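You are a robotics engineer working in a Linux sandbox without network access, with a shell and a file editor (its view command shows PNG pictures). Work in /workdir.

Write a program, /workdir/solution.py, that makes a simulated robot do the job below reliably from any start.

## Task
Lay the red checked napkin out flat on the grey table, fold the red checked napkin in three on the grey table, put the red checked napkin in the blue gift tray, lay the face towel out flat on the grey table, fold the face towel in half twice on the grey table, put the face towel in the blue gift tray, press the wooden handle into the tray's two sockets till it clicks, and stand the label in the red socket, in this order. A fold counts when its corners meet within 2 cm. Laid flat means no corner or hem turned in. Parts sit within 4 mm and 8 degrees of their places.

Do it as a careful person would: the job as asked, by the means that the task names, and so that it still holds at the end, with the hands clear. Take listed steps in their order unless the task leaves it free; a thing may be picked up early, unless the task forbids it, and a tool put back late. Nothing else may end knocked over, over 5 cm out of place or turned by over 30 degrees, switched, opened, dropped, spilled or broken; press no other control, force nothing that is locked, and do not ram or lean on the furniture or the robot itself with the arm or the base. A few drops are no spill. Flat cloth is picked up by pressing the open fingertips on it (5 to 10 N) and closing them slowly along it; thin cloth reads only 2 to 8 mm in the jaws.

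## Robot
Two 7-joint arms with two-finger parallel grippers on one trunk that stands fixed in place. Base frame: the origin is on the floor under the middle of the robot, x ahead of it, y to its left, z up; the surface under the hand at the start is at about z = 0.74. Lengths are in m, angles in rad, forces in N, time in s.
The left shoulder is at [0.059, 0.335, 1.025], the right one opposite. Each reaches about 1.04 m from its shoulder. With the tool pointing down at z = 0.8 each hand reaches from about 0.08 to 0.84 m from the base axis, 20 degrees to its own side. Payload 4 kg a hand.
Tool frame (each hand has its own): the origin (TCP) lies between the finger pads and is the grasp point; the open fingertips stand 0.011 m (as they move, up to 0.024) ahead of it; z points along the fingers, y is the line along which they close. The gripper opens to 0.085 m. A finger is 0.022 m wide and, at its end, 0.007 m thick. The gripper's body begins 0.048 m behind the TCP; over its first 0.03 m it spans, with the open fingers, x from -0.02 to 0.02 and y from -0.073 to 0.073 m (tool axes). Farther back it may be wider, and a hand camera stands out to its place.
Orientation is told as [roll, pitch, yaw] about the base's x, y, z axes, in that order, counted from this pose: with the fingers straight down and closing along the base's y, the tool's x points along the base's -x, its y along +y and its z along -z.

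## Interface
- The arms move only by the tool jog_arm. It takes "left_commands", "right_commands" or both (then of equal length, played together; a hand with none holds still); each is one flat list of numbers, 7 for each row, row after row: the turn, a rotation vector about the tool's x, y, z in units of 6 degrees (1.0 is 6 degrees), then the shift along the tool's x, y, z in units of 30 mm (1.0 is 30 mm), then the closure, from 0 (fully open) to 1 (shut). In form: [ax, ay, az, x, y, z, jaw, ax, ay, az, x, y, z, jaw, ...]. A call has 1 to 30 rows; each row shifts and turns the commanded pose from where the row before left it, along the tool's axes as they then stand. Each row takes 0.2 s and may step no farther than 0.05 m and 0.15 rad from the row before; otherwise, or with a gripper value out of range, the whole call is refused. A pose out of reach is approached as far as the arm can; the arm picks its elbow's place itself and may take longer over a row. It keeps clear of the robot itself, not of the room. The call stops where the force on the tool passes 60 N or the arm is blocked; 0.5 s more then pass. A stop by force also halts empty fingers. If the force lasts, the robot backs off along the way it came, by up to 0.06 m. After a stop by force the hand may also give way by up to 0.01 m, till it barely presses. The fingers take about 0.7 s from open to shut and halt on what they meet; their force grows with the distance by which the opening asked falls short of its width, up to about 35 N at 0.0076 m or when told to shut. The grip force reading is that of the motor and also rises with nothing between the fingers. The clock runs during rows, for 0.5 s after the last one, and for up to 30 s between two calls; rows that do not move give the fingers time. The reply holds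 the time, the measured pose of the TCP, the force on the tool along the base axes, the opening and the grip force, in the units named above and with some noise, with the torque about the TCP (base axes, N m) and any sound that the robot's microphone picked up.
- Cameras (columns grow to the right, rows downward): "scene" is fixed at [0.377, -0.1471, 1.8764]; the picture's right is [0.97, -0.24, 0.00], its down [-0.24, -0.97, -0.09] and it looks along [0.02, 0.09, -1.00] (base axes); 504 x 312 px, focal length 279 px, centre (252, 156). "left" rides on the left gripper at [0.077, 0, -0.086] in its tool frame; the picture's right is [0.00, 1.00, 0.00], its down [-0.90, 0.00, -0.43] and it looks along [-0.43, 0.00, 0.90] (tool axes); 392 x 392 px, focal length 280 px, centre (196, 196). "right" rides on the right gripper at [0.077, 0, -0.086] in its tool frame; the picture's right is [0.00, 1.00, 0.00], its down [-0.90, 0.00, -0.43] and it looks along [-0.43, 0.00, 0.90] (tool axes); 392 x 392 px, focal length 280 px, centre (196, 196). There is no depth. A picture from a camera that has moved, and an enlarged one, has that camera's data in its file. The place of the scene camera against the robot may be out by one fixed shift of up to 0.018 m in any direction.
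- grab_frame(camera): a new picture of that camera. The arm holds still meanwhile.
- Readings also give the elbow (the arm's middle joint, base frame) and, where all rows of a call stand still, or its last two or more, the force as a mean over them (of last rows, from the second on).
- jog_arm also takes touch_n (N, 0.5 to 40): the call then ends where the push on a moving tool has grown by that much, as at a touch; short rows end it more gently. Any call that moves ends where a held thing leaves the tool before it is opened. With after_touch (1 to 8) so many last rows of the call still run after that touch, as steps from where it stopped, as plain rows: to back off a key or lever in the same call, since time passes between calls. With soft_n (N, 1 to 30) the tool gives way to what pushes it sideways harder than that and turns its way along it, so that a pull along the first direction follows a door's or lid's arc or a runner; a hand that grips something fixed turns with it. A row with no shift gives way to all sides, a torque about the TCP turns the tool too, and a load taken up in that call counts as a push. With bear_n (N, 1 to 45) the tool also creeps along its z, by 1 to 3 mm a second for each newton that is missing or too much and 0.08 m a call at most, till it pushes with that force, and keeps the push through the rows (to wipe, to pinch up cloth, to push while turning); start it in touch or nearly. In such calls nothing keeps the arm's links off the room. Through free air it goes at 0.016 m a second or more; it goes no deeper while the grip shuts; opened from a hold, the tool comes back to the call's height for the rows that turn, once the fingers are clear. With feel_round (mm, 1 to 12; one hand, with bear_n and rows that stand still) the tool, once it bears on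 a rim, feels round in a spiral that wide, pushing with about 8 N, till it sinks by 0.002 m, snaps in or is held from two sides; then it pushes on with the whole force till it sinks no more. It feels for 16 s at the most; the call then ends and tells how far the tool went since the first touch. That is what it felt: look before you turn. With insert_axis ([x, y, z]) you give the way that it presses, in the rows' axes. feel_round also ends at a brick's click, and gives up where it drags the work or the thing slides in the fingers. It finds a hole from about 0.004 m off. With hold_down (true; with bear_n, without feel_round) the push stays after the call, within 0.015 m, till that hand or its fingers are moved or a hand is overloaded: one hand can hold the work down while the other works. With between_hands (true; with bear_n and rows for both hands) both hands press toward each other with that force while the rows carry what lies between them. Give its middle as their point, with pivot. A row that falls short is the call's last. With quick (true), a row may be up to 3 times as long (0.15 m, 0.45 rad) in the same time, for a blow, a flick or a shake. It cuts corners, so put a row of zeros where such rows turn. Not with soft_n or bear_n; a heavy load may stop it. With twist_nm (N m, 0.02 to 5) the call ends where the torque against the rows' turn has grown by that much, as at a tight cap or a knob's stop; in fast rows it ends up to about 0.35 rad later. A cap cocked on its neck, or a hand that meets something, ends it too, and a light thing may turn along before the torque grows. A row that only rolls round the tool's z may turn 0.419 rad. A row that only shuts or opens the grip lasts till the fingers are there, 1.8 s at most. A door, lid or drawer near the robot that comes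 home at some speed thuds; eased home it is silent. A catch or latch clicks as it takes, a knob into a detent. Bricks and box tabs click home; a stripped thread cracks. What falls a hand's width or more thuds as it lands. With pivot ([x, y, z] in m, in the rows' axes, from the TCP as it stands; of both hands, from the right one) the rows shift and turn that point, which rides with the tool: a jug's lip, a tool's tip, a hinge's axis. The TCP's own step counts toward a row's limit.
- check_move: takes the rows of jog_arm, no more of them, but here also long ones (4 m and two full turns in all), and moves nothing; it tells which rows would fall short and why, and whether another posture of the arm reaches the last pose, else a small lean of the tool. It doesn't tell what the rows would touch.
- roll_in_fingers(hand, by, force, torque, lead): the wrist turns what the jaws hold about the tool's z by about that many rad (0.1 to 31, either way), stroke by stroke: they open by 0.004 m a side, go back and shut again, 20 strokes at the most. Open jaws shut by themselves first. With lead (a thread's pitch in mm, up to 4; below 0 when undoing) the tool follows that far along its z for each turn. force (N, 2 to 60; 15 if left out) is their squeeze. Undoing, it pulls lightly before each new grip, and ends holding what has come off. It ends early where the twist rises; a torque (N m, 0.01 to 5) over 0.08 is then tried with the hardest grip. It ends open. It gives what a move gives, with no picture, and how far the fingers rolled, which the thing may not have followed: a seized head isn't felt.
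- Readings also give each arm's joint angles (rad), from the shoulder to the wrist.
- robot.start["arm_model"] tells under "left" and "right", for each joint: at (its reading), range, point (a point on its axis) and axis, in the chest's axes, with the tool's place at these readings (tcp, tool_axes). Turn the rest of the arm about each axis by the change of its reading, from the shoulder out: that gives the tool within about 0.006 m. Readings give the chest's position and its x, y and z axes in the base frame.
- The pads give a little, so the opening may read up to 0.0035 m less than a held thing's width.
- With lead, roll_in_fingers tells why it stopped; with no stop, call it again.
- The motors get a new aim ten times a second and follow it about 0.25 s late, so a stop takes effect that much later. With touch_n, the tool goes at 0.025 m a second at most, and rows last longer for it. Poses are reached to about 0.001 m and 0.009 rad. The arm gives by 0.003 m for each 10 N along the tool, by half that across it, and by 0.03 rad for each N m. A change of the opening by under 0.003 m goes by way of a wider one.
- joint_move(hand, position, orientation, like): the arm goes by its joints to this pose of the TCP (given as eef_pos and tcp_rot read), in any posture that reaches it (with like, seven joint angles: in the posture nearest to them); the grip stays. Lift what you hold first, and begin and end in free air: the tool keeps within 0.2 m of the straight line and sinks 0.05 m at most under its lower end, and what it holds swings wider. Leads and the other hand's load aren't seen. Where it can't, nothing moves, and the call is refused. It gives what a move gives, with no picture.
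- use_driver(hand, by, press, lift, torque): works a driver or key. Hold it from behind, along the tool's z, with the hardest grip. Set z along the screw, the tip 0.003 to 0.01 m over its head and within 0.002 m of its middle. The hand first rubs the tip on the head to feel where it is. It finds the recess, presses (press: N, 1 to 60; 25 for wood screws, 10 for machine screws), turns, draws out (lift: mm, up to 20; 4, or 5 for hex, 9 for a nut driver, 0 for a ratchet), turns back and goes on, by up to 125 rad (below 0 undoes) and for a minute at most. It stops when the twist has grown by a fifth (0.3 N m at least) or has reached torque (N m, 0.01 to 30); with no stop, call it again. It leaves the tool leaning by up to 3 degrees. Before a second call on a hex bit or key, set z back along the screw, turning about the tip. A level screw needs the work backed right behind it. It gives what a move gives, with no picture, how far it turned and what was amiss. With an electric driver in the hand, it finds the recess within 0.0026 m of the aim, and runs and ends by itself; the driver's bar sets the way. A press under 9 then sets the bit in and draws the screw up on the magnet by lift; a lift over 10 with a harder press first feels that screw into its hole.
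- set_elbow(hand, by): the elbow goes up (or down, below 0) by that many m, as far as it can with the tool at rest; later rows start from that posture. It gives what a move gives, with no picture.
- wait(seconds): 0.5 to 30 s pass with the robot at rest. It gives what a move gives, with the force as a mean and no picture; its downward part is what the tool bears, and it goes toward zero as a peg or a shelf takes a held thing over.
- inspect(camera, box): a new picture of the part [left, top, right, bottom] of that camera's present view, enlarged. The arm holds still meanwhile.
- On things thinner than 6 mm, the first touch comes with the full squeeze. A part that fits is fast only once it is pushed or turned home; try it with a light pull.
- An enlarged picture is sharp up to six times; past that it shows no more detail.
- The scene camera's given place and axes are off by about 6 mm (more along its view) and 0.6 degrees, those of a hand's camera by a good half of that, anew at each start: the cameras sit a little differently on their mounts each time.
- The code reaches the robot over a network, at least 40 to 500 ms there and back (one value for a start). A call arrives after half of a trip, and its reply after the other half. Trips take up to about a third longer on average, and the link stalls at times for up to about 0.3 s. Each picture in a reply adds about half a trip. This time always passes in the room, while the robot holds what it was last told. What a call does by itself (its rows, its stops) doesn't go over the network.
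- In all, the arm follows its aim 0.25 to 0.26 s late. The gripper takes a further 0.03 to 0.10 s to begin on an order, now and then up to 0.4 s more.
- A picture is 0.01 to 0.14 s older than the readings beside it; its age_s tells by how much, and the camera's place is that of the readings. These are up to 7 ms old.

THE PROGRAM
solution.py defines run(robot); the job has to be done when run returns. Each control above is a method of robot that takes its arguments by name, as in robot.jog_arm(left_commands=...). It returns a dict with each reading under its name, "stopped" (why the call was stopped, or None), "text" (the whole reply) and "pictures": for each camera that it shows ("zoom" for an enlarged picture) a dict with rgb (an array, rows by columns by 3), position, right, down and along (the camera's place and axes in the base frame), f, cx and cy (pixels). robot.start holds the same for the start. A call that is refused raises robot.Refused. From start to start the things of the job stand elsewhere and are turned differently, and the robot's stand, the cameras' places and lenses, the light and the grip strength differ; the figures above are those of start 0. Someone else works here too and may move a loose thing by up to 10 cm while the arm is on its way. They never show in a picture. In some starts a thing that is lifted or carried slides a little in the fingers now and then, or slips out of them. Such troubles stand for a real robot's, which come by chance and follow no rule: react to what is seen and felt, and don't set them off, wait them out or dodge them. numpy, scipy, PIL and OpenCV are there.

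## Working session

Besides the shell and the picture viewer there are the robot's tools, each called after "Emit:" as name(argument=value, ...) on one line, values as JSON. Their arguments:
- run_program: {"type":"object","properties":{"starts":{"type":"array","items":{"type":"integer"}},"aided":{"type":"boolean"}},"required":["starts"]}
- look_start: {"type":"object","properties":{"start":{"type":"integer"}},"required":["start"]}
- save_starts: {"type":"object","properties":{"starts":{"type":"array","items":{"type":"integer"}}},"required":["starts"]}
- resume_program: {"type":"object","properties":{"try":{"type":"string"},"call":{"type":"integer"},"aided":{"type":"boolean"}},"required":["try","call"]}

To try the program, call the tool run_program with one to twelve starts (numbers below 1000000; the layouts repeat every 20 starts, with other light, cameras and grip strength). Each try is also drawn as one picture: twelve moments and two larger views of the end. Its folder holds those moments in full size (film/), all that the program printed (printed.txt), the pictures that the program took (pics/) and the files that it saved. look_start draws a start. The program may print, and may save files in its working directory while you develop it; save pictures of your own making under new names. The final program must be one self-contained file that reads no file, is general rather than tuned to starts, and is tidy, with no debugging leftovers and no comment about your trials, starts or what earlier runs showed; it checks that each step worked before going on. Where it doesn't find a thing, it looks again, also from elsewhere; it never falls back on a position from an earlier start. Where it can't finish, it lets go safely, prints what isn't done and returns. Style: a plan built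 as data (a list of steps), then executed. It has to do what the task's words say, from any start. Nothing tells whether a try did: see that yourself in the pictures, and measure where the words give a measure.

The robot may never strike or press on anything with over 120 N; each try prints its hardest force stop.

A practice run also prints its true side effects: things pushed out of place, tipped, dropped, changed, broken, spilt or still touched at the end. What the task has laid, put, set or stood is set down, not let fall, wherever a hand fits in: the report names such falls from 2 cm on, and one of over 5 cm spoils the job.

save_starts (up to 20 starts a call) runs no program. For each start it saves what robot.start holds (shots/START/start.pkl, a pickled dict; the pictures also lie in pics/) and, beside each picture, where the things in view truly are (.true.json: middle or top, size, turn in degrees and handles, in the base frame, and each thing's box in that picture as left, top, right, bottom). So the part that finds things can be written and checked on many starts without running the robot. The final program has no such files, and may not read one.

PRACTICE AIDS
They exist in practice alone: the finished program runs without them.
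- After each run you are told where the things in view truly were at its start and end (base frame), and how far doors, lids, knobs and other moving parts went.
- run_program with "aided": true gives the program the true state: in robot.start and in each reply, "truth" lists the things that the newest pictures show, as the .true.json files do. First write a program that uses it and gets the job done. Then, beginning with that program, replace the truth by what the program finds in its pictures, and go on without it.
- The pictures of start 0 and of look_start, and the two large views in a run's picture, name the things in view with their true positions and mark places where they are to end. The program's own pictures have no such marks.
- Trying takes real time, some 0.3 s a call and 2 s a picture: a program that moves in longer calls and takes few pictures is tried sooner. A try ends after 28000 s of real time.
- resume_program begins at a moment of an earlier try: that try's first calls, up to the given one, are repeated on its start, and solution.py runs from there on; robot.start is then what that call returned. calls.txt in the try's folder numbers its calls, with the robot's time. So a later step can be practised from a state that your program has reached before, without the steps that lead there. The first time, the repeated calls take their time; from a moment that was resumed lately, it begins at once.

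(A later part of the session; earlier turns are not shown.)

View /workdir/tmp/m2.png

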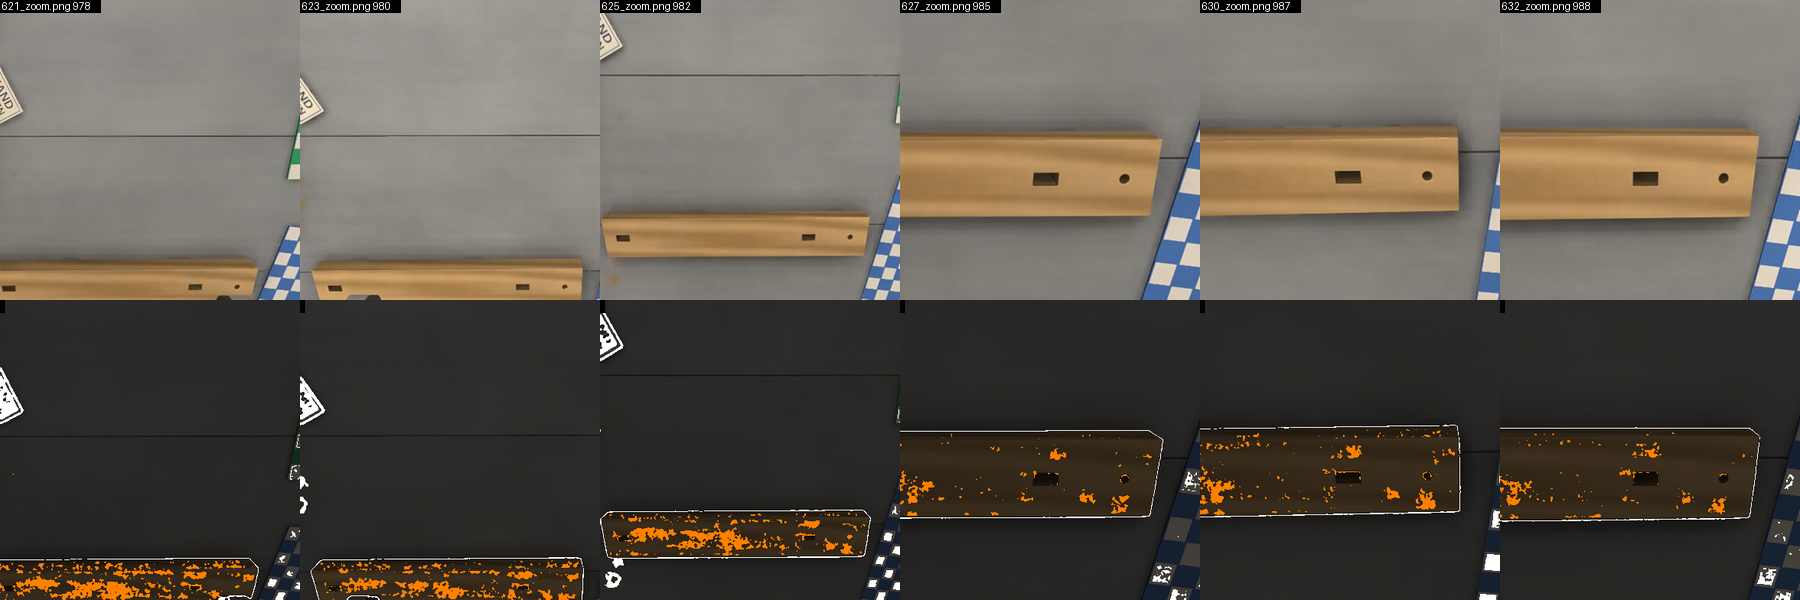

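```bash
cd /workdir; cat src/47_things.py; cat src/59_fallen.py
```

```text
# ------------------------------------------------- finding and sliding things

HOLDER_SIZE = (0.313, 0.049, 0.764)            # length, width, height of the top
TRAY_SIZE = (0.356, 0.2, 0.797)
MAT_SIZE = (0.19, 0.19, 0.743)
TRAY_FLOOR, SOCKET_TOP, HANDLE_TOP, CADDY_TOP = 0.743, 0.792, 0.892, 0.85
HANDLE_SPAN = 0.221                           # between its legs, and between the wooden sockets
RED_SOCKET = -0.185                           # from the tray's middle, along it
HANDLE_SEAT, LABEL_SEAT = 0.024, -0.135       # from the holder's middle, along it
LANE_OFFSET = 0.29                            # from the tray's middle to that of the free table beside it
HOLDER_AWAY, HOLDER_AT_HAND = 0.765, 0.61     # x at which the holder leaves room for a cloth, and at which it is in easy reach


def is_wood(red, yellow):
    return (red > 0.06) & (yellow > 0.17) & (yellow < 0.66) & (red > 0.3 * yellow)


def is_dark_wood(red, yellow):
    return (red > 0.23) & (yellow > 0.18) & (red > 0.6 * yellow) & (red < 1.6 * yellow)


def is_stick(red, yellow):
    return (red > 0.04) & (red < 0.56 * yellow) & (yellow > 0.2) & (yellow < 0.68)


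def is_card(red, yellow):
    return (red > 0) & (red < 0.12) & (yellow > 0.05) & (yellow < 0.24)


def is_red(red, yellow):
    return (red > 0.4) & (yellow < 0.25)


def hull_of(mask):
    hull = np.zeros(mask.shape, np.uint8)
    if mask.any():
        cv2.fillConvexPoly(hull, cv2.convexHull(cv2.findNonZero(mask.astype(np.uint8))), 1)
    return hull > 0


def holder_mask(m):
    return largest(opened(closed(m.seen & is_wood(m.red, m.yellow), 0.004), 0.013))


def tray_mask(m):
    blue = opened(m.over_table & (m.yellow < -0.12) & (m.red < -0.04) & (m.light > -1.8), 0.001)
    return hull_of(blue & largest(grown(blue, 0.016), blue))


def caddy_mask(m):
    green = opened(m.seen & (m.red < -0.25) & (m.yellow > 0.05), 0.003)
    yellow = opened(m.seen & (m.yellow > 0.42) & (m.red > -0.05), 0.002)
    weave = green & grown(yellow & ~grown(opened(yellow, 0.018), 0.02), 0.02)
    return hull_of(weave & largest(grown(weave, 0.012), weave))


def block_of(outline, top):
    """The box of this height that shows as this outline. A side that faces the camera shows its foot."""
    edges, eye = sorted(outline.edges(), key=lambda e: -e.length), outline.map.view.eye
    away = [(eye[:2] - e.middle) @ e.inward for e in edges]
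    middles = [e.middle + (a < 0) * (e.middle - eye[:2]) * (top - TABLE_Z) / (eye[2] - top) for e, a in zip(edges, away)]
    frame = Block(outline.middle, bearing(edges[np.argmin(away[:2])].way), 0, 0, top)
    sides, ends = frame.local(middles[:2])[:, 1], frame.local(middles[2:])[:, 0]
    log('block', frame.at(ends.mean(), sides.mean()), np.degrees(frame.angle), np.ptp(ends), np.ptp(sides))
    return Block(frame.at(ends.mean(), sides.mean()), frame.angle, np.ptp(ends), np.ptp(sides), top)


def mat_in(m, colour):
    """The square that holds the most of this colour and the least of the bare table, or None."""
    weave = closed(colour & largest(grown(colour, 0.01), colour), 0.015)
    if weave.sum() * CELL ** 2 < 0.001:
        return None
    bare = m.seen & ~weave & opened((np.abs(m.red) < 0.05) & (np.abs(m.yellow) < 0.05), 0.008)
    evidence, centre = weave * np.float32(1) - bare, np.argwhere(weave).mean(0)
    fits, side = [], int(MAT_SIZE[0] / CELL / 2)
    for angle in np.radians(np.arange(-45, 45, 2)):
        axes = np.array([heading(angle), heading(angle + QUARTER)]) * 2
        cells = (centre + np.moveaxis(np.mgrid[-100:101, -100:101], 0, -1) @ axes).astype(np.float32)
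        score = cv2.blur(cv2.remap(evidence, cells[..., 1], cells[..., 0], cv2.INTER_LINEAR), (side, side), borderType=cv2.BORDER_CONSTANT)
        fits.append((score.max(), angle, m.place(cells[score > score.max() - 0.002].mean(0))))
    _, angle, middle = max(fits, key=lambda fit: fit[0])
    return Block(middle, angle, *MAT_SIZE)


class Things:
    """Finds the tray, the holder, the caddy and the mats, and slides loose things over the table."""

    def __init__(self, worker):
        self.worker, self.arms = worker, worker.arms
        self.tray = self.holder = self.holder_home = None
        self.mat_homes = []
        self.loaded = True                    # whether the handle stands in the holder

    def find(self, name, mask, size, last, turn=0.0):
        """Yields the thing's box and the map that shows it, for as long as there is another place to look from."""
        for _ in range(2):
            for outline in self.worker.sightings(mask, size[2], last and last.middle, turn):
                block = block_of(outline, size[2])
                if abs(block.length - size[0]) < 0.015 and -0.016 < block.width - size[1] < 0.028:
                    yield Block(block.at(0, min(0.0, size[1] - block.width) / 2), block.angle, *size), outline.map
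        raise StepFailed("the %s is nowhere to be seen" % name)

    def find_tray(self):
        """The tray, with its red socket at the back of its length."""
        for tray, m in self.find("gift tray", tray_mask, TRAY_SIZE, self.tray, QUARTER):
            red = tray.local(m.place(np.argwhere(is_red(m.red, m.yellow) & m.seen)))
            counts = [(np.linalg.norm(red - [end * RED_SOCKET, 0], axis=1) < 0.012).sum() for end in (1, -1)]
            if max(counts) > 60 or self.tray:
                expected = self.tray.angle if self.tray else nearest_turn(tray.angle + np.pi * np.argmax(counts), 0)
                tray.angle = nearest_turn(tray.angle, expected, np.pi)
                break
        self.tray, blocks = tray, self.worker.blocks
        for side in (1, -1):
            blocks["tray side", side] = Block(tray.at(0, side * (tray.width / 2 - 0.005)), tray.angle, tray.length, 0.01, tray.top)
            blocks["tray end", side] = Block(tray.at(side * (tray.length / 2 - 0.005)), tray.angle, 0.01, tray.width, tray.top)
            blocks["socket", side] = Block(tray.at(0, side * HANDLE_SPAN / 2), tray.angle, 0.02, 0.026, SOCKET_TOP)
        blocks["red socket"] = Block(tray.at(RED_SOCKET), tray.angle, 0.016, 0.016, SOCKET_TOP)
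        compare(self, 'gift tray', tray)
        return tray

    def find_holder(self):
        """The holder; its length points from the label's place toward the handle's."""
        for holder, m in self.find("holder", holder_mask, HOLDER_SIZE, self.holder):
            if self.holder:
                holder.angle = nearest_turn(holder.angle, self.holder.angle, np.pi)
                break
            band = holder.local(m.place(np.argwhere(opened(m.seen & is_dark_wood(m.red, m.yellow), 0.002))))
            legs = [(np.linalg.norm(band - [end * (HANDLE_SEAT + HANDLE_SPAN / 2), 0], axis=1) < 0.012).sum() for end in (1, -1)]
            if np.ptp(legs) > 40:
                holder.angle = nearest_turn(holder.angle + np.pi * np.argmax(legs), 0)
                break
        self.holder = self.worker.blocks["holder"] = holder
        self.worker.blocks["handle"] = Block(holder.middle, holder.angle, holder.length, 0.02, HANDLE_TOP if self.loaded else holder.top)
        compare(self, 'trimmings holder', holder)
        return holder

    def find_caddy(self):
        """Notes the caddy, if there is one, as something to keep clear of."""
        for outline in self.worker.sightings(caddy_mask, CADDY_TOP, CADDY_LOOKOUT):
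            caddy = block_of(outline, CADDY_TOP)
            self.worker.blocks["caddy"] = Block(caddy.middle, caddy.angle, caddy.length + 0.025, caddy.width + 0.02, CADDY_TOP)
            compare(self, 'woven caddy', self.worker.blocks["caddy"])
            return

    def find_mats(self):
        """The green and the blue mat; None for one that is hidden."""
        self.worker.go({"left": self.worker.over("left", LOOKOUTS[1], 1.14)}, self.worker.spare_fingers())
        m = Map(self.worker.picture("left"), MAT_SIZE[2], (TABLE_X[0] - 0.02, 0.8), (self.worker.lane, TABLE_Y[1]))
        mats = [mat_in(m, colour) for colour in mat_colours(m)]
        for mat in mats: compare(self, 'woven table mat', mat)
        return mats

    def survey(self):
        self.worker.lane = self.find_tray().middle[1] + LANE_OFFSET
        self.find_caddy()
        self.mat_homes = self.find_mats()

    def slide_holder(self, holder, middle, angle):
        """Slides the holder over the table: by the legs of the handle while that stands in it, else by its body."""
        def carried(p, share):
            frame = Block(holder.middle + (middle - holder.middle) * share, holder.angle + (angle - holder.angle) * share, *HOLDER_SIZE)
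            return pose(frame.at(*holder.local(p[:2])), p[2], p[3] + frame.angle - holder.angle, p[4])

        arms, yaw = self.arms, nearest_turn(holder.angle, -QUARTER, np.pi)
        if self.loaded:
            legs = [holder.at(HANDLE_SEAT) + heading(yaw) * HANDLE_SPAN / 2 * -SIDE[h] for h in HANDS]
            poses, gap = {h: pose(leg, holder.top + 0.031, yaw + QUARTER, -0.78) for h, leg in zip(HANDS, legs)}, 0.028
        else:
            poses, gap = {"right": fingertips_at(holder.middle, TABLE_Z + 0.005, yaw, opening=holder.width)}, FULL_OPENING
        gaps = {h: gap for h in poses}
        if self.worker.go({h: [drawn_back(p, 0.22), drawn_back(p, 0.04)] for h, p in poses.items()}, gaps):
            arms.move(poses, speed=0.025, touch_n=4)
            if all(arms.arrived(h, p) for h, p in poses.items()):
                arms.hold({h: 0 for h in poses}, 4); state(arms, 'gripped', list(poses))
                if all(arms.opening(h) > 0.008 for h in poses):
                    self.holder_home = self.holder_home or holder
                    arms.move({h: [carried(p, share) for share in (0.33, 0.67, 1)] for h, p in poses.items()}, speed=0.06, spin=0.2)
                    state(arms, 'slid', list(poses))
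                arms.hold(gaps, 3)
        arms.move({h: [drawn_back(arms.aim[h], 0.05), shifted(drawn_back(arms.aim[h], 0.1), dz=0.1)] for h in poses}, speed=0.12)

    def bring_holder(self, middle, angle):
        """Slides the holder to this place, until it is seen there."""
        for _ in range(5):
            holder = self.find_holder()
            angle = nearest_turn(angle, holder.angle, np.pi)
            if np.linalg.norm(holder.middle - middle) < 0.012 and abs(holder.angle - angle) < 0.08:
                return
            self.worker.relax(HANDS)
            self.slide_holder(holder, middle, angle)
            self.holder = Block(middle, angle, *HOLDER_SIZE)
        raise StepFailed("the holder does not slide to where it should")

    def holder_to(self, x):
        self.bring_holder(np.array([x, self.worker.lane + 0.015]), QUARTER)

    def holder_back(self):
        if self.holder_home:
            self.bring_holder(self.holder_home.middle, self.holder_home.angle)

    def slide_mat(self, mat, middle, angle):
        """Presses the open fingertips on the mat and draws it to this place."""
        arms, hand = self.arms, "left"
        start = fingertips_at(mat.middle, mat.top, 0.5, opening=FULL_OPENING)
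        if self.worker.go({hand: [shifted(start, dz=0.2), shifted(start, dz=0.012)]}, {hand: FULL_OPENING}):
            arms.move({hand: shifted(start, dz=-0.003)}, speed=0.02, touch_n=3)
            arms.hold({hand: FULL_OPENING}, 4, bear_n=8)
            arms.move({hand: arms.aim[hand] + pose(middle - mat.middle, 0, angle - mat.angle)}, speed=0.03, spin=0.2, bear_n=8)
        arms.move({hand: shifted(arms.aim[hand], dz=0.15)})

    def mats_back(self):
        """Slides each mat that was pulled along with a cloth back to its place."""
        if not self.mat_homes:
            return
        for _ in range(4):
            strays = [(mat, place.middle, nearest_turn(place.angle, mat.angle, QUARTER))
                      for mat, place in zip(self.find_mats(), self.mat_homes) if mat and place]
            strays = [(mat, middle, angle) for mat, middle, angle in strays
                      if np.linalg.norm(mat.middle - middle) > 0.025 or abs(mat.angle - angle) > 0.25]
            if not strays:
                return
            self.slide_mat(*strays[0])
        raise StepFailed("a mat does not slide back to its place")


# inner: the tool's axes and place in the part's frame, None for its head; slant: how far they are off a pinch square to its face
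Hold = namedtuple("Hold", "hand pose inner slant offer")


class PartWork:
    """Carries one part, and brings it back into the right hand if it has fallen."""

    hand = "right"

    def __init__(self, things, part):
        self.things, self.worker, self.arms, self.part = things, things.worker, things.arms, part
        self.loose = False                    # whether it has left the holder and is not yet fast
        self.at = LOOKOUTS[0]                 # where to look first
        self.gap = part.widths[1] + 0.015     # the opening for a pinch
        self.misses = 0                       # since the last hold that took

    def move(self, path, hand=hand, **options):
        reply = self.arms.move({hand: path}, **options)
        self.at = self.arms.aim[hand][:2]
        if self.arms.opening(hand) < 0.002:
            raise StepFailed("the %s slipped out of the fingers" % self.part.name)
        return reply

    def shut_on_head(self, p):
        """Moves the open hand on to this pose, shuts it and tells whether it has the part's head."""
        arms, hand = self.arms, self.hand
        arms.move({hand: p}, speed=0.025, touch_n=4)
        if not arms.arrived(hand, p):
            return False
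        arms.hold({hand: np.minimum([0.03, 0.02, 0.014, 0, 0, 0], arms.gap[hand])}, 6); state(arms, 'gripped', [hand])
        return 0.002 < arms.opening(hand) < 0.009

    def pose_near(self, place, border):
        """The part's pose, as told by three views of this place."""
        worker, views = self.worker, []
        hand = "left" if place[1] > 0.04 else "right"
        for offset in ((0, -0.09), (0, 0.09), (0.1, 0)):
            worker.go({hand: worker.over(hand, np.clip(place, (0.34, -0.55), (0.74, 0.38)) + offset, 1.08)}, worker.spare_fingers())
            views.append(worker.close_up(hand, np.r_[place, TABLE_Z + 0.03], border))
        solids = [block for name, block in worker.blocks.items() if name in ("caddy", ("socket", 1), ("socket", -1))]
        found = pose_in(views, self.part, place, solids, worker.chance)
        log('#pose', _N[0], found[2], found[1], 'down', found[0][:, 2], 'normal', found[0][:, 1])
        return found

    def locate(self):
        """The part's axes and origin: looked for where it fell, or else all over the table, and then from close by."""
        self.worker.relax()
        for place, border in [(self.at, 0.14)] + [(p, 0.3) for p in [self.at] + LOOKOUTS]:
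            axes, origin, agreement = self.pose_near(np.array(place), border)
            if agreement > 0.33:
                middle = origin + axes[:, 2] * self.part.length / 2
                axes, origin, agreement = self.pose_near(middle[:2], 1.05 * self.part.length)
                if agreement > 0.5:
                    self.at = middle[:2]
                    return axes * ([-1, -1, 1] if axes[2, 1] > 0 else 1), origin
        raise StepFailed("the %s is nowhere to be seen" % self.part.name)

    def takeover(self):
        """The pose in which the right hand takes the part's head from the left hand."""
        return pose((0.45, self.worker.lane - 0.02), 0.9, -np.pi, 0, -0.78)

    def holds(self, axes, origin):
        """Yields the ways to take hold: by the head, or by a pinch of a shaft, which the left hand may offer to the right."""
        def placed(hand, inner, axes, origin):
            return pose_of(axes @ inner[0], origin + axes @ inner[1], SIDE[hand] * 2.4)

        takeover, reach = self.takeover(), self.arms.reach["left"]
        if len(self.part.rolls) > 1:          # one of the pinches round a stick is to close level
            axes = axes @ Rotation.from_euler("z", nearest_turn(bearing(axes[2]), 0, np.diff(self.part.rolls)[0])).as_matrix()
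        for flip in (1, -1):
            yield Hold(self.hand, pose_of(axes * [flip, flip, 1], origin, -2.4), None, 0.0, None)
            for hand, (x, z, angle), roll, tilt in itertools.product(HANDS, self.part.holds, self.part.rolls, np.arange(-2, 3) * 0.39):
                along, slant = flip * np.array([np.sin(angle), 0, np.cos(angle)]), abs(tilt) + abs(roll) / 2
                tool = np.column_stack([along, np.cross([0, 1, 0], along), [0, 1, 0]]) @ Rotation.from_euler("XY", [roll, tilt]).as_matrix()
                inner = tool, np.array([x, 0, z]) - 0.021 * tool[:, 2]
                offer = placed(hand, inner, axes_of(takeover), takeover[:3])
                apt = (hand == "left" and self.at[1] > self.worker.lane - 0.1 and slant == 0 and z == self.part.holds[0][1]
                       and reach.can_wind(offer) and reach.shortfall(offer) <= 0 and hands_apart(offer, takeover, self.gap) > -0.02)
                yield Hold(hand, placed(hand, inner, axes, origin), inner, slant, offer if apt else None)

    def best_hold(self, axes, origin):
        """The hold that is within reach, clear of other things and soonest leads to the right hand."""
        tray, holder = self.things.find_tray(), self.things.find_holder()
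        neighbour = (Block(holder.at(LABEL_SEAT), 0, 0.05, 0.05, FOOT_Z + LABEL.length + 0.012) if self.part is HANDLE else
                     Block(tray.middle, tray.angle, 0.01, HANDLE_SPAN + 0.014, HANDLE_TOP + 0.016))
        blocks, options = [neighbour, Block(origin, 0, 1, 1, TABLE_Z - 0.004), *self.worker.blocks.values()], []
        for hold in self.holds(axes, origin):
            reach = self.arms.reach[hold.hand]
            skew = reach.overwinding(hold.pose)
            p = hold.pose - [0, 0, 0, skew, 0, 0]
            if hold.inner is not None:        # only plumb fingers reach well down round a shaft that lies flat
                p[4:] *= np.abs(p[4:]) > 0.17
            lean = np.arccos(np.clip(axes_of(p)[:, 2] @ DOWN, -1, 1))
            apart = abs(p[1] - self.worker.parked(other(hold.hand))[1])
            if lean < 0.9 and apart > 0.16 and abs(skew) < 0.45 and reach.shortfall(p) < 0.025:
                room = min(clearance(drawn_back(p, by), self.gap, blocks) - by / 6 for by in (0, 0.03, 0.06))
                cost = (lean + 0.5 * hold.slant + 0.6 * (hold.offer is None) + 20 * max(reach.shortfall(p), 0) + 80 * max(0.008 - room, 0)
                        + 0.05 * abs(p[3]) + 1.5 * abs(skew) + 2.5 * abs(axes_of(p)[2, 1]))
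                if room > -0.008:
                    options.append((cost + min(0.05 + 0.08 * self.misses, 0.3) * self.worker.chance.normal(), hold._replace(pose=p)))
        if not options:
            raise StepFailed("no hand can get at the " + self.part.name)
        hold = min(options, key=lambda o: o[0])[1]  #D
        log('#hold', hold.hand, hold.pose, hold.inner and hold.inner[1], hold.slant, hold.offer, min(o[0] for o in options), len(options))
        return min(options, key=lambda o: o[0])[1]

    def pinch(self, hand, p):
        """Feels on to this pose, shuts the hand with its lower fingertip kept level, and tells whether it lifts a shaft and nothing else."""
        arms = self.arms
        arms.move({hand: drawn_back(p, -0.005)}, speed=0.012, touch_n=2)
        state(arms, 'touch', [hand])
        gaps, slope = np.r_[np.linspace(self.gap, 0, 6)[1:], 0], abs(axes_of(p)[2, 1])
        level = [shifted(drawn_back(arms.aim[hand], tip_reach(gap) - tip_reach(self.gap)), dz=(gap - self.gap) / 2 * slope - 0.0004) for gap in gaps]
        arms.play({hand: level}, {hand: gaps})
        state(arms, 'pinched', [hand])
        if not self.part.widths[0] < arms.opening(hand) < self.part.widths[1]:
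            if slope > 0.2 and not arms.holding(hand):
                self.rake(hand)
            return False
        arms.move({hand: shifted(arms.aim[hand], dz=0.03)}, speed=0.04)
        return arms.holding(hand)

    def rake(self, hand):
        """Sets the shut fingers down behind the shaft that they missed, and draws it off from what made the hand lean."""
        arms, p = self.arms, self.arms.aim[hand]
        closing = axes_of(p)[:, 1]
        away = -np.sign(closing[2]) * unit(closing[:2])
        arms.move({hand: [shifted(p, dz=0.009), shifted(p, *(-0.013 * away), 0.009)]}, speed=0.04)
        arms.move({hand: shifted(arms.aim[hand], dz=-0.015)}, speed=0.012, touch_n=2)
        arms.move({hand: [shifted(arms.aim[hand], *(way * away), 0.0003) for way in (0, 0.04)]}, speed=0.025, touch_n=4)
        state(arms, 'raked', [hand])

    def take_hold(self, hold):
        """Takes this hold and, unless it is that of the head, lifts the part; tells whether the hand has it."""
        arms, hand, p = self.arms, hold.hand, hold.pose
        before = drawn_back(p, 0.06)
        if self.worker.go({hand: [np.r_[before[:2], 1.04, p[3:]], before]}, {hand: self.gap}):
            if not arms.move({hand: drawn_back(p, 0.015)}, speed=0.025, touch_n=3)["stopped"]:
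                if hold.inner is None and self.shut_on_head(p) and arms.opening(hand) < self.part.widths[1]:
                    return True
                if hold.inner is not None and self.pinch(hand, p):
                    self.move(shifted(arms.aim[hand], dz=0.07), hand, speed=0.1)
                    state(arms, 'lifted', [hand])
                    self.misses = 0
                    return True
                if arms.holding(hand):
                    arms.hold({hand: self.gap})
            arms.move({hand: drawn_back(arms.aim[hand], 0.06)}, speed=0.08)
        arms.move({hand: shifted(arms.aim[hand], dz=0.18)})
        self.misses += 1
        return False

    def lay_down(self, hold):
        """Lays the pinched part flat in the lane, with its head toward the robot as far as the wrist allows."""
        arms, hand = self.arms, hold.hand
        poses = []
        for way in (0, -0.6, 0.6, -1.2):
            axes = np.column_stack([np.r_[heading(way - QUARTER), 0], DOWN, np.r_[heading(way), 0]])
            origin = np.r_[0.44, self.worker.lane, TABLE_Z] - axes[:, 2] * self.part.length / 2
            p = pose_of(axes @ hold.inner[0], origin + axes @ hold.inner[1], SIDE[hand] * 2.4)
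            poses.append(fingertips_at(tips_of(p), TABLE_Z, p[3], *np.clip(p[4:], -0.6, 0.6)))
        p, here = next(filter(arms.reach[hand].can_wind, poses), poses[0]), arms.aim[hand]
        high = max(here[2], HANDLE_TOP + 0.1 if self.part is LABEL and here[1] < self.worker.lane - 0.12 else 0.88)
        self.move([np.r_[here[:2], high, here[3:]], np.r_[p[:2], high, p[3:]], shifted(p, dz=0.06)], hand, speed=0.12)
        arms.move({hand: shifted(p, dz=-0.003)}, speed=0.018, touch_n=2)
        state(arms, 'laid', [hand])
        arms.hold({hand: self.gap + 0.01})
        arms.move({hand: shifted(arms.aim[hand], dz=0.15)})

    def make_ready(self):
        """Moves the fallen part until the left hand can offer it, and tells that hold; None if the right hand has it by the head."""
        for _ in range(6):
            hold = self.best_hold(*self.locate())
            if hold.offer is not None:
                return hold
            if self.take_hold(hold):
                if hold.inner is None:
                    return None
                self.lay_down(hold)
        raise StepFailed("the %s is not to be picked up again" % self.part.name)

    def hand_over(self, hold):
        """The left hand picks the part up and raises its head, and the right hand takes it from there."""
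        arms, takeover = self.arms, self.takeover()
        if not self.take_hold(hold):
            raise StepFailed("the %s is not to be picked up again" % self.part.name)
        self.move([shifted(hold.offer, dz=0.04), hold.offer], "left", speed=0.1, spin=0.5)
        arms.move({self.hand: [drawn_back(takeover, 0.15), drawn_back(takeover, 0.04)]}, {self.hand: 0.05}); state(arms, 'offer')
        if not self.shut_on_head(takeover):
            arms.hold({self.hand: 0.05})
            arms.move({self.hand: drawn_back(arms.aim[self.hand], 0.15)})
            arms.move({self.hand: self.worker.parked(self.hand)})
            self.lay_down(hold)
            raise StepFailed("the %s does not pass from hand to hand" % self.part.name)
        arms.hold({"left": 0.034})
        arms.move({"left": [drawn_back(hold.offer, 0.06), shifted(drawn_back(hold.offer, 0.15), dy=0.15)]})
        arms.move({"left": self.worker.parked("left")}, {"left": FULL_OPENING})
        self.move(pose(takeover[:2], FOOT_Z + self.part.length + 0.05, -QUARTER), speed=0.1, spin=0.5)
```

```bash
cd /workdir; cat src/58_parts.py; cat pv.py; cat t46.py
```

```text
# ------------------------------------------------------ the handle and the label

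# A part's own frame is that of the tool which holds it by its head: x runs across it, y through it and z toward its tips.
Part = namedtuple("Part", "name seat length tips radius colour socket_colour depth forces marks rests holds rolls widths")
Mark = namedtuple("Mark", "colour points weight")     # where a colour shows on a part or, with a weight below zero, does not
Held = namedtuple("Held", "point axes")       # the middle between a part's tips and its axes, in the tool frame


def patch(xs, zs):
    return np.array([(x, 0, z) for x in xs for z in zs])


def arches(*offsets):
    """Lines that run along the handle, this far outside its middle line."""
    turns, legs = np.linspace(0, np.pi, 17), np.linspace(0.088, 0.134, 4)
    return np.vstack([line for d in offsets for line in (
        np.c_[(HANDLE_SPAN / 2 + d) * np.cos(turns), 0 * turns, 0.074 - (0.076 + d) * np.sin(turns)],
        patch([HANDLE_SPAN / 2 + d, -HANDLE_SPAN / 2 - d], legs))])


STICK = np.linspace(0.028, 0.075, 10)
HANDLE = Part("wooden handle", HANDLE_SEAT, 0.138, (-HANDLE_SPAN / 2, HANDLE_SPAN / 2), 0.006, is_dark_wood, is_wood, 0.03, (20, 30, 40),
              marks=[Mark(is_dark_wood, arches(-0.004, 0.004), 1), Mark(is_dark_wood, arches(-0.011, 0.011), -0.7)],
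              rests=[(1, 0), (1.3, 0), (2, 0)],
              holds=[(0.1105, 0.1, 0), (-0.1105, 0.1, 0), (0.078, 0.02, 0.97), (-0.078, 0.02, -0.97), (0, -0.002, QUARTER)],
              rolls=[0], widths=(0.0085, 0.017))
LABEL = Part("label", LABEL_SEAT, 0.078, (0.0,), 0.0025, is_stick, is_red, 0.022, (4,),
             marks=[Mark(is_stick, patch([0], STICK), 0.6), Mark(is_stick, patch([-0.007, 0.007], STICK), -0.55),
                    Mark(is_card, patch(np.linspace(-0.022, 0.022, 6), np.linspace(-0.009, 0.018, 4)), 0.4),
                    Mark(is_card, np.r_[patch([-0.031, 0.031], [-0.007, 0.005, 0.017]), patch([-0.02, -0.01, 0.01, 0.02], [-0.018, 0.027])], -0.3)],
             rests=[(1, 0), (1.3, 0), (2, 0), (0, 0), (1.2, 1)],
             holds=[(0, 0.048, 0), (0, 0.036, 0), (0, 0.066, 0)],
             rolls=np.arange(-3, 4) * QUARTER / 3, widths=(0.002, 0.006))
FOOT_Z = 0.748                                # of a part that stands in the holder
DOWN = np.array([0.0, 0.0, -1.0])


def showing(view, colour):
    """Which pixels have this colour."""
    tones = tones_of(view.rgb)
    red, yellow, _ = np.moveaxis(tones - grey_of(tones[view.free > 0]), -1, 0)
    return (colour(red, yellow) & (view.free > 0)).astype(np.uint8)


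def shaft_in(view, tip, colour):
    """For the shaft that ends near this point: the normal of the plane through it and the camera, and the ray to its end."""
    mask = cv2.morphologyEx(showing(view, colour), cv2.MORPH_OPEN, np.ones((5, 5))) > 0
    end, above = view.project([tip, tip - 0.02 * DOWN])
    scale, down = np.linalg.norm(end - above) / 0.02, unit(end - above)
    near = np.linalg.norm(np.moveaxis(np.indices(mask.shape)[::-1], 0, -1) - above, axis=-1) < 0.025 * scale
    pixels = np.argwhere(largest(mask, near))[:, ::-1]
    for _ in range(2):
        along, across = pixels @ down, pixels @ left_of(down)
        last = along.max(initial=0)
        shaft = (along < last - 0.009 * scale) & (along > last - 0.032 * scale)
        if shaft.sum() < 200 or np.std(across[shaft]) > 0.009 * scale:
            return None
        slope, offset = np.polyfit(along[shaft], across[shaft], 1)
        end, down = last * down + (offset + slope * last) * left_of(down), unit(down + slope * left_of(down))
    return unit(np.cross(view.ray(end), view.ray(end - 50 * down))), unit(view.ray(end))


def pose_in(views, part, place, solids, chance):
    """The part's axes and origin, near this place and outside the solids, that agree best with these views, and how well, from 0 to 1."""
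    def is_taken(points):
        return np.min([solid.distance(points) for solid in solids], axis=0) < 0.003

    def blurred(images, by):
        return [cv2.GaussianBlur(image.astype(np.float32), (0, 0), by) for image in images]

    def shown(images, points):
        pixels = [view.project(points).astype(np.float32) for view in views]
        return np.array([cv2.remap(image, at[..., 0], at[..., 1], cv2.INTER_LINEAR) for image, at in zip(images, pixels)])

    def settled(turns, middles):
        """The best of the poses that a swarm finds which starts from these."""
        for scatter in 0.84 ** np.arange(21):
            placed = [middles[:, None] + (mark.points - centre) @ turns.inv().as_matrix() for mark in part.marks]
            lift = np.zeros((len(middles), 1, 3))
            lift[..., 2] = np.maximum(TABLE_Z + 0.003 - np.hstack(placed[::2])[..., 2].min(1, keepdims=True), 0)
            scores = sum(mark.weight * shown(layers[mark.colour], points + lift).mean((0, 2)) for mark, points in zip(part.marks, placed))
            middles = middles + lift[:, 0]
            scores = scores - is_taken(middles)
            best = np.tile(np.argsort(-scores)[:200], 8)
            found = turns[best[0]].as_matrix(), middles[best[0]] - turns[best[0]].apply(centre), float(scores[best[0]])
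            jolts = chance.normal(0, scatter, (len(best), 6)) * (np.arange(len(best)) >= 200)[:, None]
            turns, middles = Rotation.from_rotvec(0.1 * jolts[:, :3]) * turns[best], middles[best] + 0.005 * jolts[:, 3:]
        return found

    layers = {colour: blurred([showing(view, colour) for view in views], 1.2) for colour in {mark.colour for mark in part.marks}}
    colour, body, _ = part.marks[0]
    width = views[0].f * 2 * part.radius / (views[0].eye[2] - TABLE_Z)
    slender = [layer - wide for layer, wide in zip(layers[colour], blurred(layers[colour], 0.75 * width))]
    spots, centre = np.argwhere(slender[0] > 0.25)[:, ::-1], body.mean(0)
    spots = spots[np.linalg.norm(views[0].on_level(spots, TABLE_Z + 0.03) - place, axis=1) < 0.25]
    if len(spots) == 0:
        return np.eye(3), np.zeros(3), 0.0
    levels = TABLE_Z + 0.004 + 0.16 * chance.random((30000, 1)) ** 1.5
    seeds = np.c_[views[0].on_level(chance.choice(spots, len(levels)), levels), levels]
    seeds, count, found = seeds[np.argsort(is_taken(seeds) - shown(slender, seeds[:, None]).min(0)[:, 0])[:800]], 12000, []
    for rest in part.rests:
        slant = QUARTER * np.array(rest) + chance.uniform(-1, 1, (count, 2)) ** 3 * [0.5, 0.3]
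        turns = Rotation.from_euler("ZXZ", np.c_[chance.uniform(0, 2 * np.pi, count), slant])
        found.append(settled(turns, chance.choice(seeds, count) - turns.apply(chance.choice(body, count) - centre)))
    return max(found, key=lambda f: f[2])


import glob,json,re,os,numpy as np
from PIL import Image
from sol import *
from dv import sheet
def calls(d): return {int(l.split()[0]):(float(l.split()[1]),l.split()[3]) for l in open(d+'/calls.txt')}
def pics(d):
    c=[(n,t) for n,(t,w) in sorted(calls(d).items()) if w in('grab_frame','inspect')]
    fs=sorted((int(os.path.basename(f).split('_')[0]),f) for f in glob.glob(d+'/pics/*.png')); fs=[f for n,f in fs if n]
    assert len(c)==len(fs),(len(c),len(fs))
    return [(n,t,f) for (n,t),f in zip(c,fs)]
def view(f):
    p=json.load(open(f[:-3]+'json')); p['rgb']=np.array(Image.open(f).convert('RGB')); return View(p)
def events(d): return [(float(m[1]),m[2]) for m in re.finditer(r'(\d+) s, (.*)',open(d+'/printed.txt').read())]
def overlay(v,mask,z,scale=1.5,fill=False):
    mk=(lambda m:(lambda k:closed(k,0.03)&hull_of(k))(mask(m))) if fill else mask
    m=Map(v,z,(0.28,0.75),(-0.56,0.12)); o=Outline(m,mk(m)); lo,hi=o.ring.min(0)-0.045,o.ring.max(0)+0.045
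    m=Map(v,z,(lo[0],hi[0]),(lo[1],hi[1])); o=Outline(m,mk(m))
    im=np.clip(m.rgb,0,255).astype(np.uint8); im=cv2.resize(im,None,fx=scale,fy=scale,interpolation=cv2.INTER_CUBIC)
    for p in o.ring[::2]: cv2.circle(im,tuple(int(round((x+0.5)*scale-0.5)) for x in m.cell(p)[::-1]),0,(0,0,0))
    b=int(30*scale); return im[b:-b,b:-b],o
from pv import *
P=[p for p in pics('runs/037_start202') if 973<p[1]<1030][:12]
ims=[];labs=[]
for n,t,f in P[:6]:
    v=view(f); ims.append(v.rgb); labs.append('%s %.0f'%(os.path.basename(f),t))
for n,t,f in P[:6]:
    v=view(f); im=v.rgb*0.3; im[showing(v,is_card)>0]=(255,255,255); im[showing(v,is_stick)>0]=(255,128,0); ims.append(im); labs.append('')
sheet(ims,out='tmp/m2.png',cols=6,size=300,labels=labs)
```

```bash
cd /workdir; cat src/54_fold.py; cat runs/037_start202/printed.txt | tail -50
```

```text
Fold = namedtuple("Fold", "edge pinch thickness offset sweep parts")      # offset: where the edge lands, from its opposite one

RIDGE = 0.018                                 # how high a pinch stands up between the fingers
HEM_SCOOP = Pinch(0.055, -0.006, 8, 0.13)     # the outer finger stands on the table and sweeps up all the layers
STRIP_SCOOP = Pinch(0.05, -0.004, 8, 0.08)
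SQUARE_SCOOP = Pinch(0.05, -0.008, 8, 0.25)
# The inner layer of a second fold comes out too long; the first fold shifts it, so that both its ends share the excess.
FIRST_FOLD = Fold(AHEAD, TOWEL.pinch, TOWEL.wad, (0.009, -0.011), 0.025, (2, 1))
SECOND_FOLD = Fold(LEFT, HEM_SCOOP, 0.0055, (-0.002, -0.007), 0.0, (2, 2))


class Folding(Spreading):
    """Folds a flat cloth and brings it into the tray."""

    misfolds = 0                              # seen so far

    def check_shape(self, slack=0.0):
        """Looks at the cloth, which has to lie as the rectangle that its folds make, with its top layer reaching into the corners."""
        edges, leeway = sorted(self.look().edges(), key=lambda e: e.length), min(0.0165 + 0.001 * self.misfolds, 0.0195)
        errors = [e.length - self.cloth.side / n - 0.002 for e, n in zip(edges, np.repeat(self.parts, 2))]
        draw(self.outline, [], 'o'); log('#shape', self.parts, np.round(np.array(errors) * 1000), round(max(e.fault for e in edges) * 1000)); record(self)
        if max(*np.abs(errors), *(e.fault for e in edges)) > 0.017 + slack:
            raise StepFailed("the corners of the %s do not meet" % self.cloth.name)
        if self.layers > 1 and not self.cloth.checked:
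            face = self.outline.top_face().edges()
            short = max(min(np.linalg.norm(e.ends[0] - f.ends[0]) for f in face) for e in edges)
            log('#face', round(short * 1000), round(max(f.fault for f in face) * 1000))
            if max(short, *(f.fault for f in face)) > leeway:
                self.misfolds += 1
                raise StepFailed("the top layer of the %s falls short" % self.cloth.name)

    def pick_up(self, grip_for, thickness):
        """Pinches the cloth with the grip chosen for its outline, and tells both. A vain pinch leaves it as it lay."""
        for _ in range(3):
            if self.outline is None:
                self.check_shape()
            outline, grip = self.outline, grip_for(self.outline)
            if grip is None:
                break
            log('fold', tuple(grip.pinch), np.round(list(grip.poses.values()), 2).tolist())
            if self.take(grip, 2, thickness):
                return outline, grip
            if self.arms.holders():
                self.press_open(grip, self.arms.holders())
            self.let_go(grip.poses)
        self.awkward = True
        raise StepFailed("the %s is not to be pinched with all its layers" % self.cloth.name)

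    def bear(self, paths, **options):
        """Moves the hands that hold the cloth."""
        reply = self.arms.move(paths, **options)
        if reply["stopped"] or not all(map(self.arms.holding, paths)):
            state(self.arms, 'hang', list(paths))
            self.at = tips_of(self.arms.aim[next(iter(paths))])[:2]
            raise StepFailed("the %s slipped out of the fingers" % self.cloth.name)

    def glide(self, grip, lines, path, speed=0.08):
        """Goes through (way, height) along each hand's line (start, direction)."""
        self.bear({h: [fingertips_at(start + way * s, TABLE_Z + z, *grip.poses[h][3:5]) for s, z in path]
                   for h, (start, way) in lines.items()}, speed=speed)

    def lines_across(self, outline, edge, grip, offset=(0, 0)):
        """For each hand, the line from its place on this edge to the matching place on the opposite one."""
        lines = {}
        for hand, bite in grip.bites.items():
            start, end = (min((b.at for b in e.bites(0.0155)), key=lambda at: abs((at - bite.at) @ edge.way))
                          for e in (edge, outline.edge(edge.inward)))
            lines[hand] = start, (end + 1.2 * np.array(offset) - start) / self.cloth.side
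        return lines

    def release(self, outward, sweep, gap=0.05):
        """Opens both hands this far, while the inner fingers tip the standing fold outward; then they rise, and open so that nothing clings."""
        arms = self.arms
        state(arms, 'down')
        arms.hold({h: 0.02 if sweep else gap for h in HANDS})
        if sweep:
            gaps = np.linspace(0.02, gap, 5)[1:]
            ways = np.linspace(0, sweep + (gap - 0.02) / 2, 5)[1:]
            arms.play({h: [shifted(arms.aim[h], *(outward * way)) for way in ways] for h in HANDS}, {h: gaps for h in HANDS})
        if gap < 0.05:
            arms.move({h: shifted(arms.aim[h], dz=0.012) for h in HANDS})
            arms.move({h: shifted(arms.aim[h], *(outward * (gap - 0.05) / 2), 0.004) for h in HANDS}, {h: 0.05 for h in HANDS}, speed=0.03)
        arms.move({h: shifted(arms.aim[h], dz=0.05) for h in HANDS})
        arms.hold({h: FULL_OPENING for h in HANDS})
        middle = np.mean([arms.aim[h][:2] for h in HANDS], axis=0)
        arms.move({h: shifted(arms.aim[h], *(0.03 * unit(arms.aim[h][:2] - middle)), 0.09) for h in HANDS})

    def fold_in_half(self, fold):
        side, level = self.cloth.side, self.cloth.thickness * self.layers * 2
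        radius = side / 2 - fold.pinch.margin - fold.pinch.gap
        outline, grip = self.pick_up(lambda o: self.steady_grip(o.edge(fold.edge).bites(0.014), fold.pinch, -2 * radius * fold.edge), fold.thickness)
        edge = outline.edge(fold.edge)
        self.glide(grip, self.lines_across(outline, edge, grip, fold.offset),
                   [(side / 2 - radius * np.cos(t), level + max(0.004, 0.7 * radius * np.sin(t))) for t in np.linspace(0, np.pi, 9)[1:]])
        self.release(edge.inward, fold.sweep)
        self.parts, self.at = fold.parts, outline.middle + edge.inward * side / 4
        self.check_shape()

    def hem_below(self, hand, start, way):
        """How far along this line the cloth on the table begins, seen from the hand that holds its upper part."""
        here = tips_of(self.arms.aim[hand])[:2]
        m = Map(self.worker.picture(hand), TABLE_Z + 0.002, (here[0] - 0.13, here[0] + 0.13), (here[1] - 0.13, here[1] + 0.13))
        points = m.place(np.argwhere(self.cloth.mask(m))) - start
        aside = np.abs(points @ left_of(unit(way)))
        firsts = [(points[np.abs(aside - d) < 0.001] @ way).min(initial=1.0) / (way @ way) for d in np.arange(0.016, 0.06, 0.002)]
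        return float(np.percentile(firsts, 35))

    def fold_in_three(self):
        """Lifts the cloth at a third of its length, lays the long part out and folds back over it with the short part tucked in."""
        third = self.cloth.side / 3
        drop = third - RIDGE
        pinch = Pinch(2 * RIDGE, drop, 7, 0)
        outline, grip = self.pick_up(lambda o: self.steady_grip(o.edge(AHEAD).bites(0.014), pinch, -0.07 * AHEAD), self.cloth.wad)
        edge = outline.edge(AHEAD)
        lines, first = self.lines_across(outline, edge, grip), edge.middle[0] - 0.535
        self.glide(grip, lines, [(third + RIDGE, 0.06), (first, third + drop + 0.014)], 0.1)
        self.settle(HANDS)
        self.glide(grip, lines, [(first + 0.004, third + drop + 0.004), (first + third + 0.016, drop), (first + 0.045, 0.052)], 0.06)
        hems = {h: np.clip(self.hem_below(h, *lines[h]), first - 0.03, first + 0.02) for h in HANDS}
        log('# hems', np.array(list(hems.values())) - first)
        lines = {h: (start + way * hems[h], way) for h, (start, way) in lines.items()}
        self.glide(grip, lines, [(RIDGE + 0.012, 0.03), (RIDGE, 3 * self.cloth.thickness + 0.003)], 0.06)
        self.release(-edge.inward, 0.025, 0.02)
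        self.parts, self.at = (3, 1), edge.middle + edge.inward * (first + third / 2)
        self.check_shape()

    def check_in_tray(self, tray, floor):
        self.at, self.base = tray.middle, floor
        self.check_shape(0.005)
        tray = self.things.find_tray()
        if (np.abs(tray.local(self.outline.ring)) > [tray.length / 2, tray.width / 2]).any():
            raise StepFailed("the %s hangs over the tray's rim" % self.cloth.name)

    def strip_into_tray(self):
        """Lets the strip hang from both hands by its closed edge, turns it to run along the tray and lays it across the floor."""
        def turn_for(outline):
            return nearest_turn(tray.angle - bearing(outline.edge(AHEAD).way), QUARTER, np.pi)

        arms, tray = self.arms, self.things.find_tray()
        outline, grip = self.pick_up(lambda o: self.steady_grip(o.edge(AHEAD).bites(0.02), STRIP_SCOOP, -0.15 * LEFT, turn_for(o) + 0.3), 0.0026)
        edge, turn = outline.edge(AHEAD), turn_for(outline)
        left, right = (tips_of(arms.aim[h])[:2] for h in HANDS)
        middle, half = (left + right) / 2, (left - right) / 2
        drop, outward = self.cloth.side / 3 - grip.pinch.gap - grip.pinch.margin + 0.003, -heading(bearing(edge.inward) + turn)
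        touch, high = tray.at(-0.015) - outward * 0.057, tray.top + drop + 0.05
        stations = [(middle + edge.inward * 0.03, 0, TABLE_Z + drop + 0.01), (middle + edge.inward * 0.03, 0, high)]
        stations += [(middle + (touch - middle) * t ** 2, t, high) for t in np.linspace(0, 1, 7)[1:]]
        stations += [(touch, 1, TRAY_FLOOR + drop + 0.025), (touch + outward * (drop + 0.012), 1, TRAY_FLOOR + 0.022),
                     (touch + outward * (drop + 0.02), 1, TRAY_FLOOR + 0.011)]
        paths = {h: [self.worker.reaching(h, centre + SIDE[h] * (np.linalg.norm(half) - 0.001) * heading(bearing(half) + turn * t), z,
                                          arms.aim[h][3] + turn * t, arms.aim[h][4] * (1 - t)) for centre, t, z in stations] for h in HANDS}
        self.bear({h: p[:-2] for h, p in paths.items()}, speed=0.12, spin=0.45)
        state(arms, 'hang')
        self.settle(HANDS)
        arms.move({h: p[-2:] for h, p in paths.items()}, speed=0.06)
        self.release(outward, 0.025, 0.02)
        arms.move({"left": shifted(arms.aim["left"], 0, 0.2, 0.06), "right": shifted(arms.aim["right"], dz=0.1)})
        self.check_in_tray(tray, TRAY_FLOOR)

    def square_into_tray(self):
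        """Lets the folded cloth hang by its last crease and lays it along the tray, on top of what lies there.

        Scooping the crease up draws the top layer back; a backward lean of the hand lets it slide forward again."""
        arms, hand, tray, floor = self.arms, "right", self.things.find_tray(), TRAY_FLOOR + 0.008
        outline, grip = self.pick_up(lambda o: self.one_hand_grip(Bite(o.edge(LEFT).middle, o.edge(LEFT).inward), SQUARE_SCOOP, [hand]), 0.008)
        here, inward, length = arms.aim[hand], outline.edge(LEFT).inward, outline.edge(AHEAD).length
        drop, yaw = length - grip.pinch.gap - grip.pinch.margin, nearest_turn(tray.angle - QUARTER, -0.9, np.pi)
        side = self.inner_side(grip, hand)
        start, along, lean = tips_of(here)[:2], -side * heading(yaw + QUARTER), -side * 0.6
        touch, level, high = tray.middle - along * (length / 2 + 0.02), floor + self.layers * self.cloth.thickness, floor + drop + 0.03
        path = [fingertips_at(start + inward * drop * (1 - np.cos(t)) * 0.7, TABLE_Z + 0.02 + drop * np.sin(t), here[3]) for t in (0.5, 1, QUARTER)]
        path += [shifted(path[-1], dz=0.075), fingertips_at(touch, TABLE_Z + drop + 0.095, yaw), fingertips_at(touch, high, yaw, 0, lean)]
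        self.bear({hand: path}, speed=0.12, spin=0.6)
        state(arms, 'hang', [hand])
        self.settle([hand])
        arms.move({hand: [fingertips_at(touch + along * (drop + 0.03) * np.sin(t * QUARTER), high + (level - high) * t, yaw, 0, lean * (1 - t * t))
                          for t in np.linspace(0, 1, 6)[1:]]}, speed=0.07)
        state(arms, 'down', [hand])
        self.work_fingers(grip, [hand], grip.pinch.gap)
        arms.move({hand: shifted(arms.aim[hand], dz=0.15)})
        self.check_in_tray(tray, floor)


7 s, done: bring the arms into their easy posture.
34 s, done: calibrate the left camera.
73 s, done: calibrate the right camera.
100 s, done: survey the table.
130 s, done: slide the holder out of the way.
515 s, done: lay the red checked napkin out flat.
547 s, done: fold the red checked napkin in three.
594 s, done: put the red checked napkin in the tray.
741 s, done: lay the face towel out flat.
765 s, done: fold the face towel in half.
791 s, done: fold the face towel in half again.
827 s, done: put the face towel in the tray.
859 s, done: slide the holder within reach.
931 s, done: press the wooden handle into the tray's sockets.
973 s, could not stand the label in the red socket: the label slipped out of the fingers.
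1102 s, could not stand the label in the red socket: the label is nowhere to be seen.
1238 s, could not stand the label in the red socket: the label is nowhere to be seen.
1328 s, could not stand the label in the red socket: the label is nowhere to be seen.
1503 s, could not stand the label in the red socket: the label is nowhere to be seen.
1588 s, could not stand the label in the red socket: the label is nowhere to be seen.
1685 s, could not stand the label in the red socket: the label is nowhere to be seen.
1966 s, could not stand the label in the red socket: the label is not to be picked up again.
1996 s, done: slide the holder back to its place.
1999 s, done: slide the mats back to their places.
2003 s, done: take the hands clear.
Not done: stand the label in the red socket.
```

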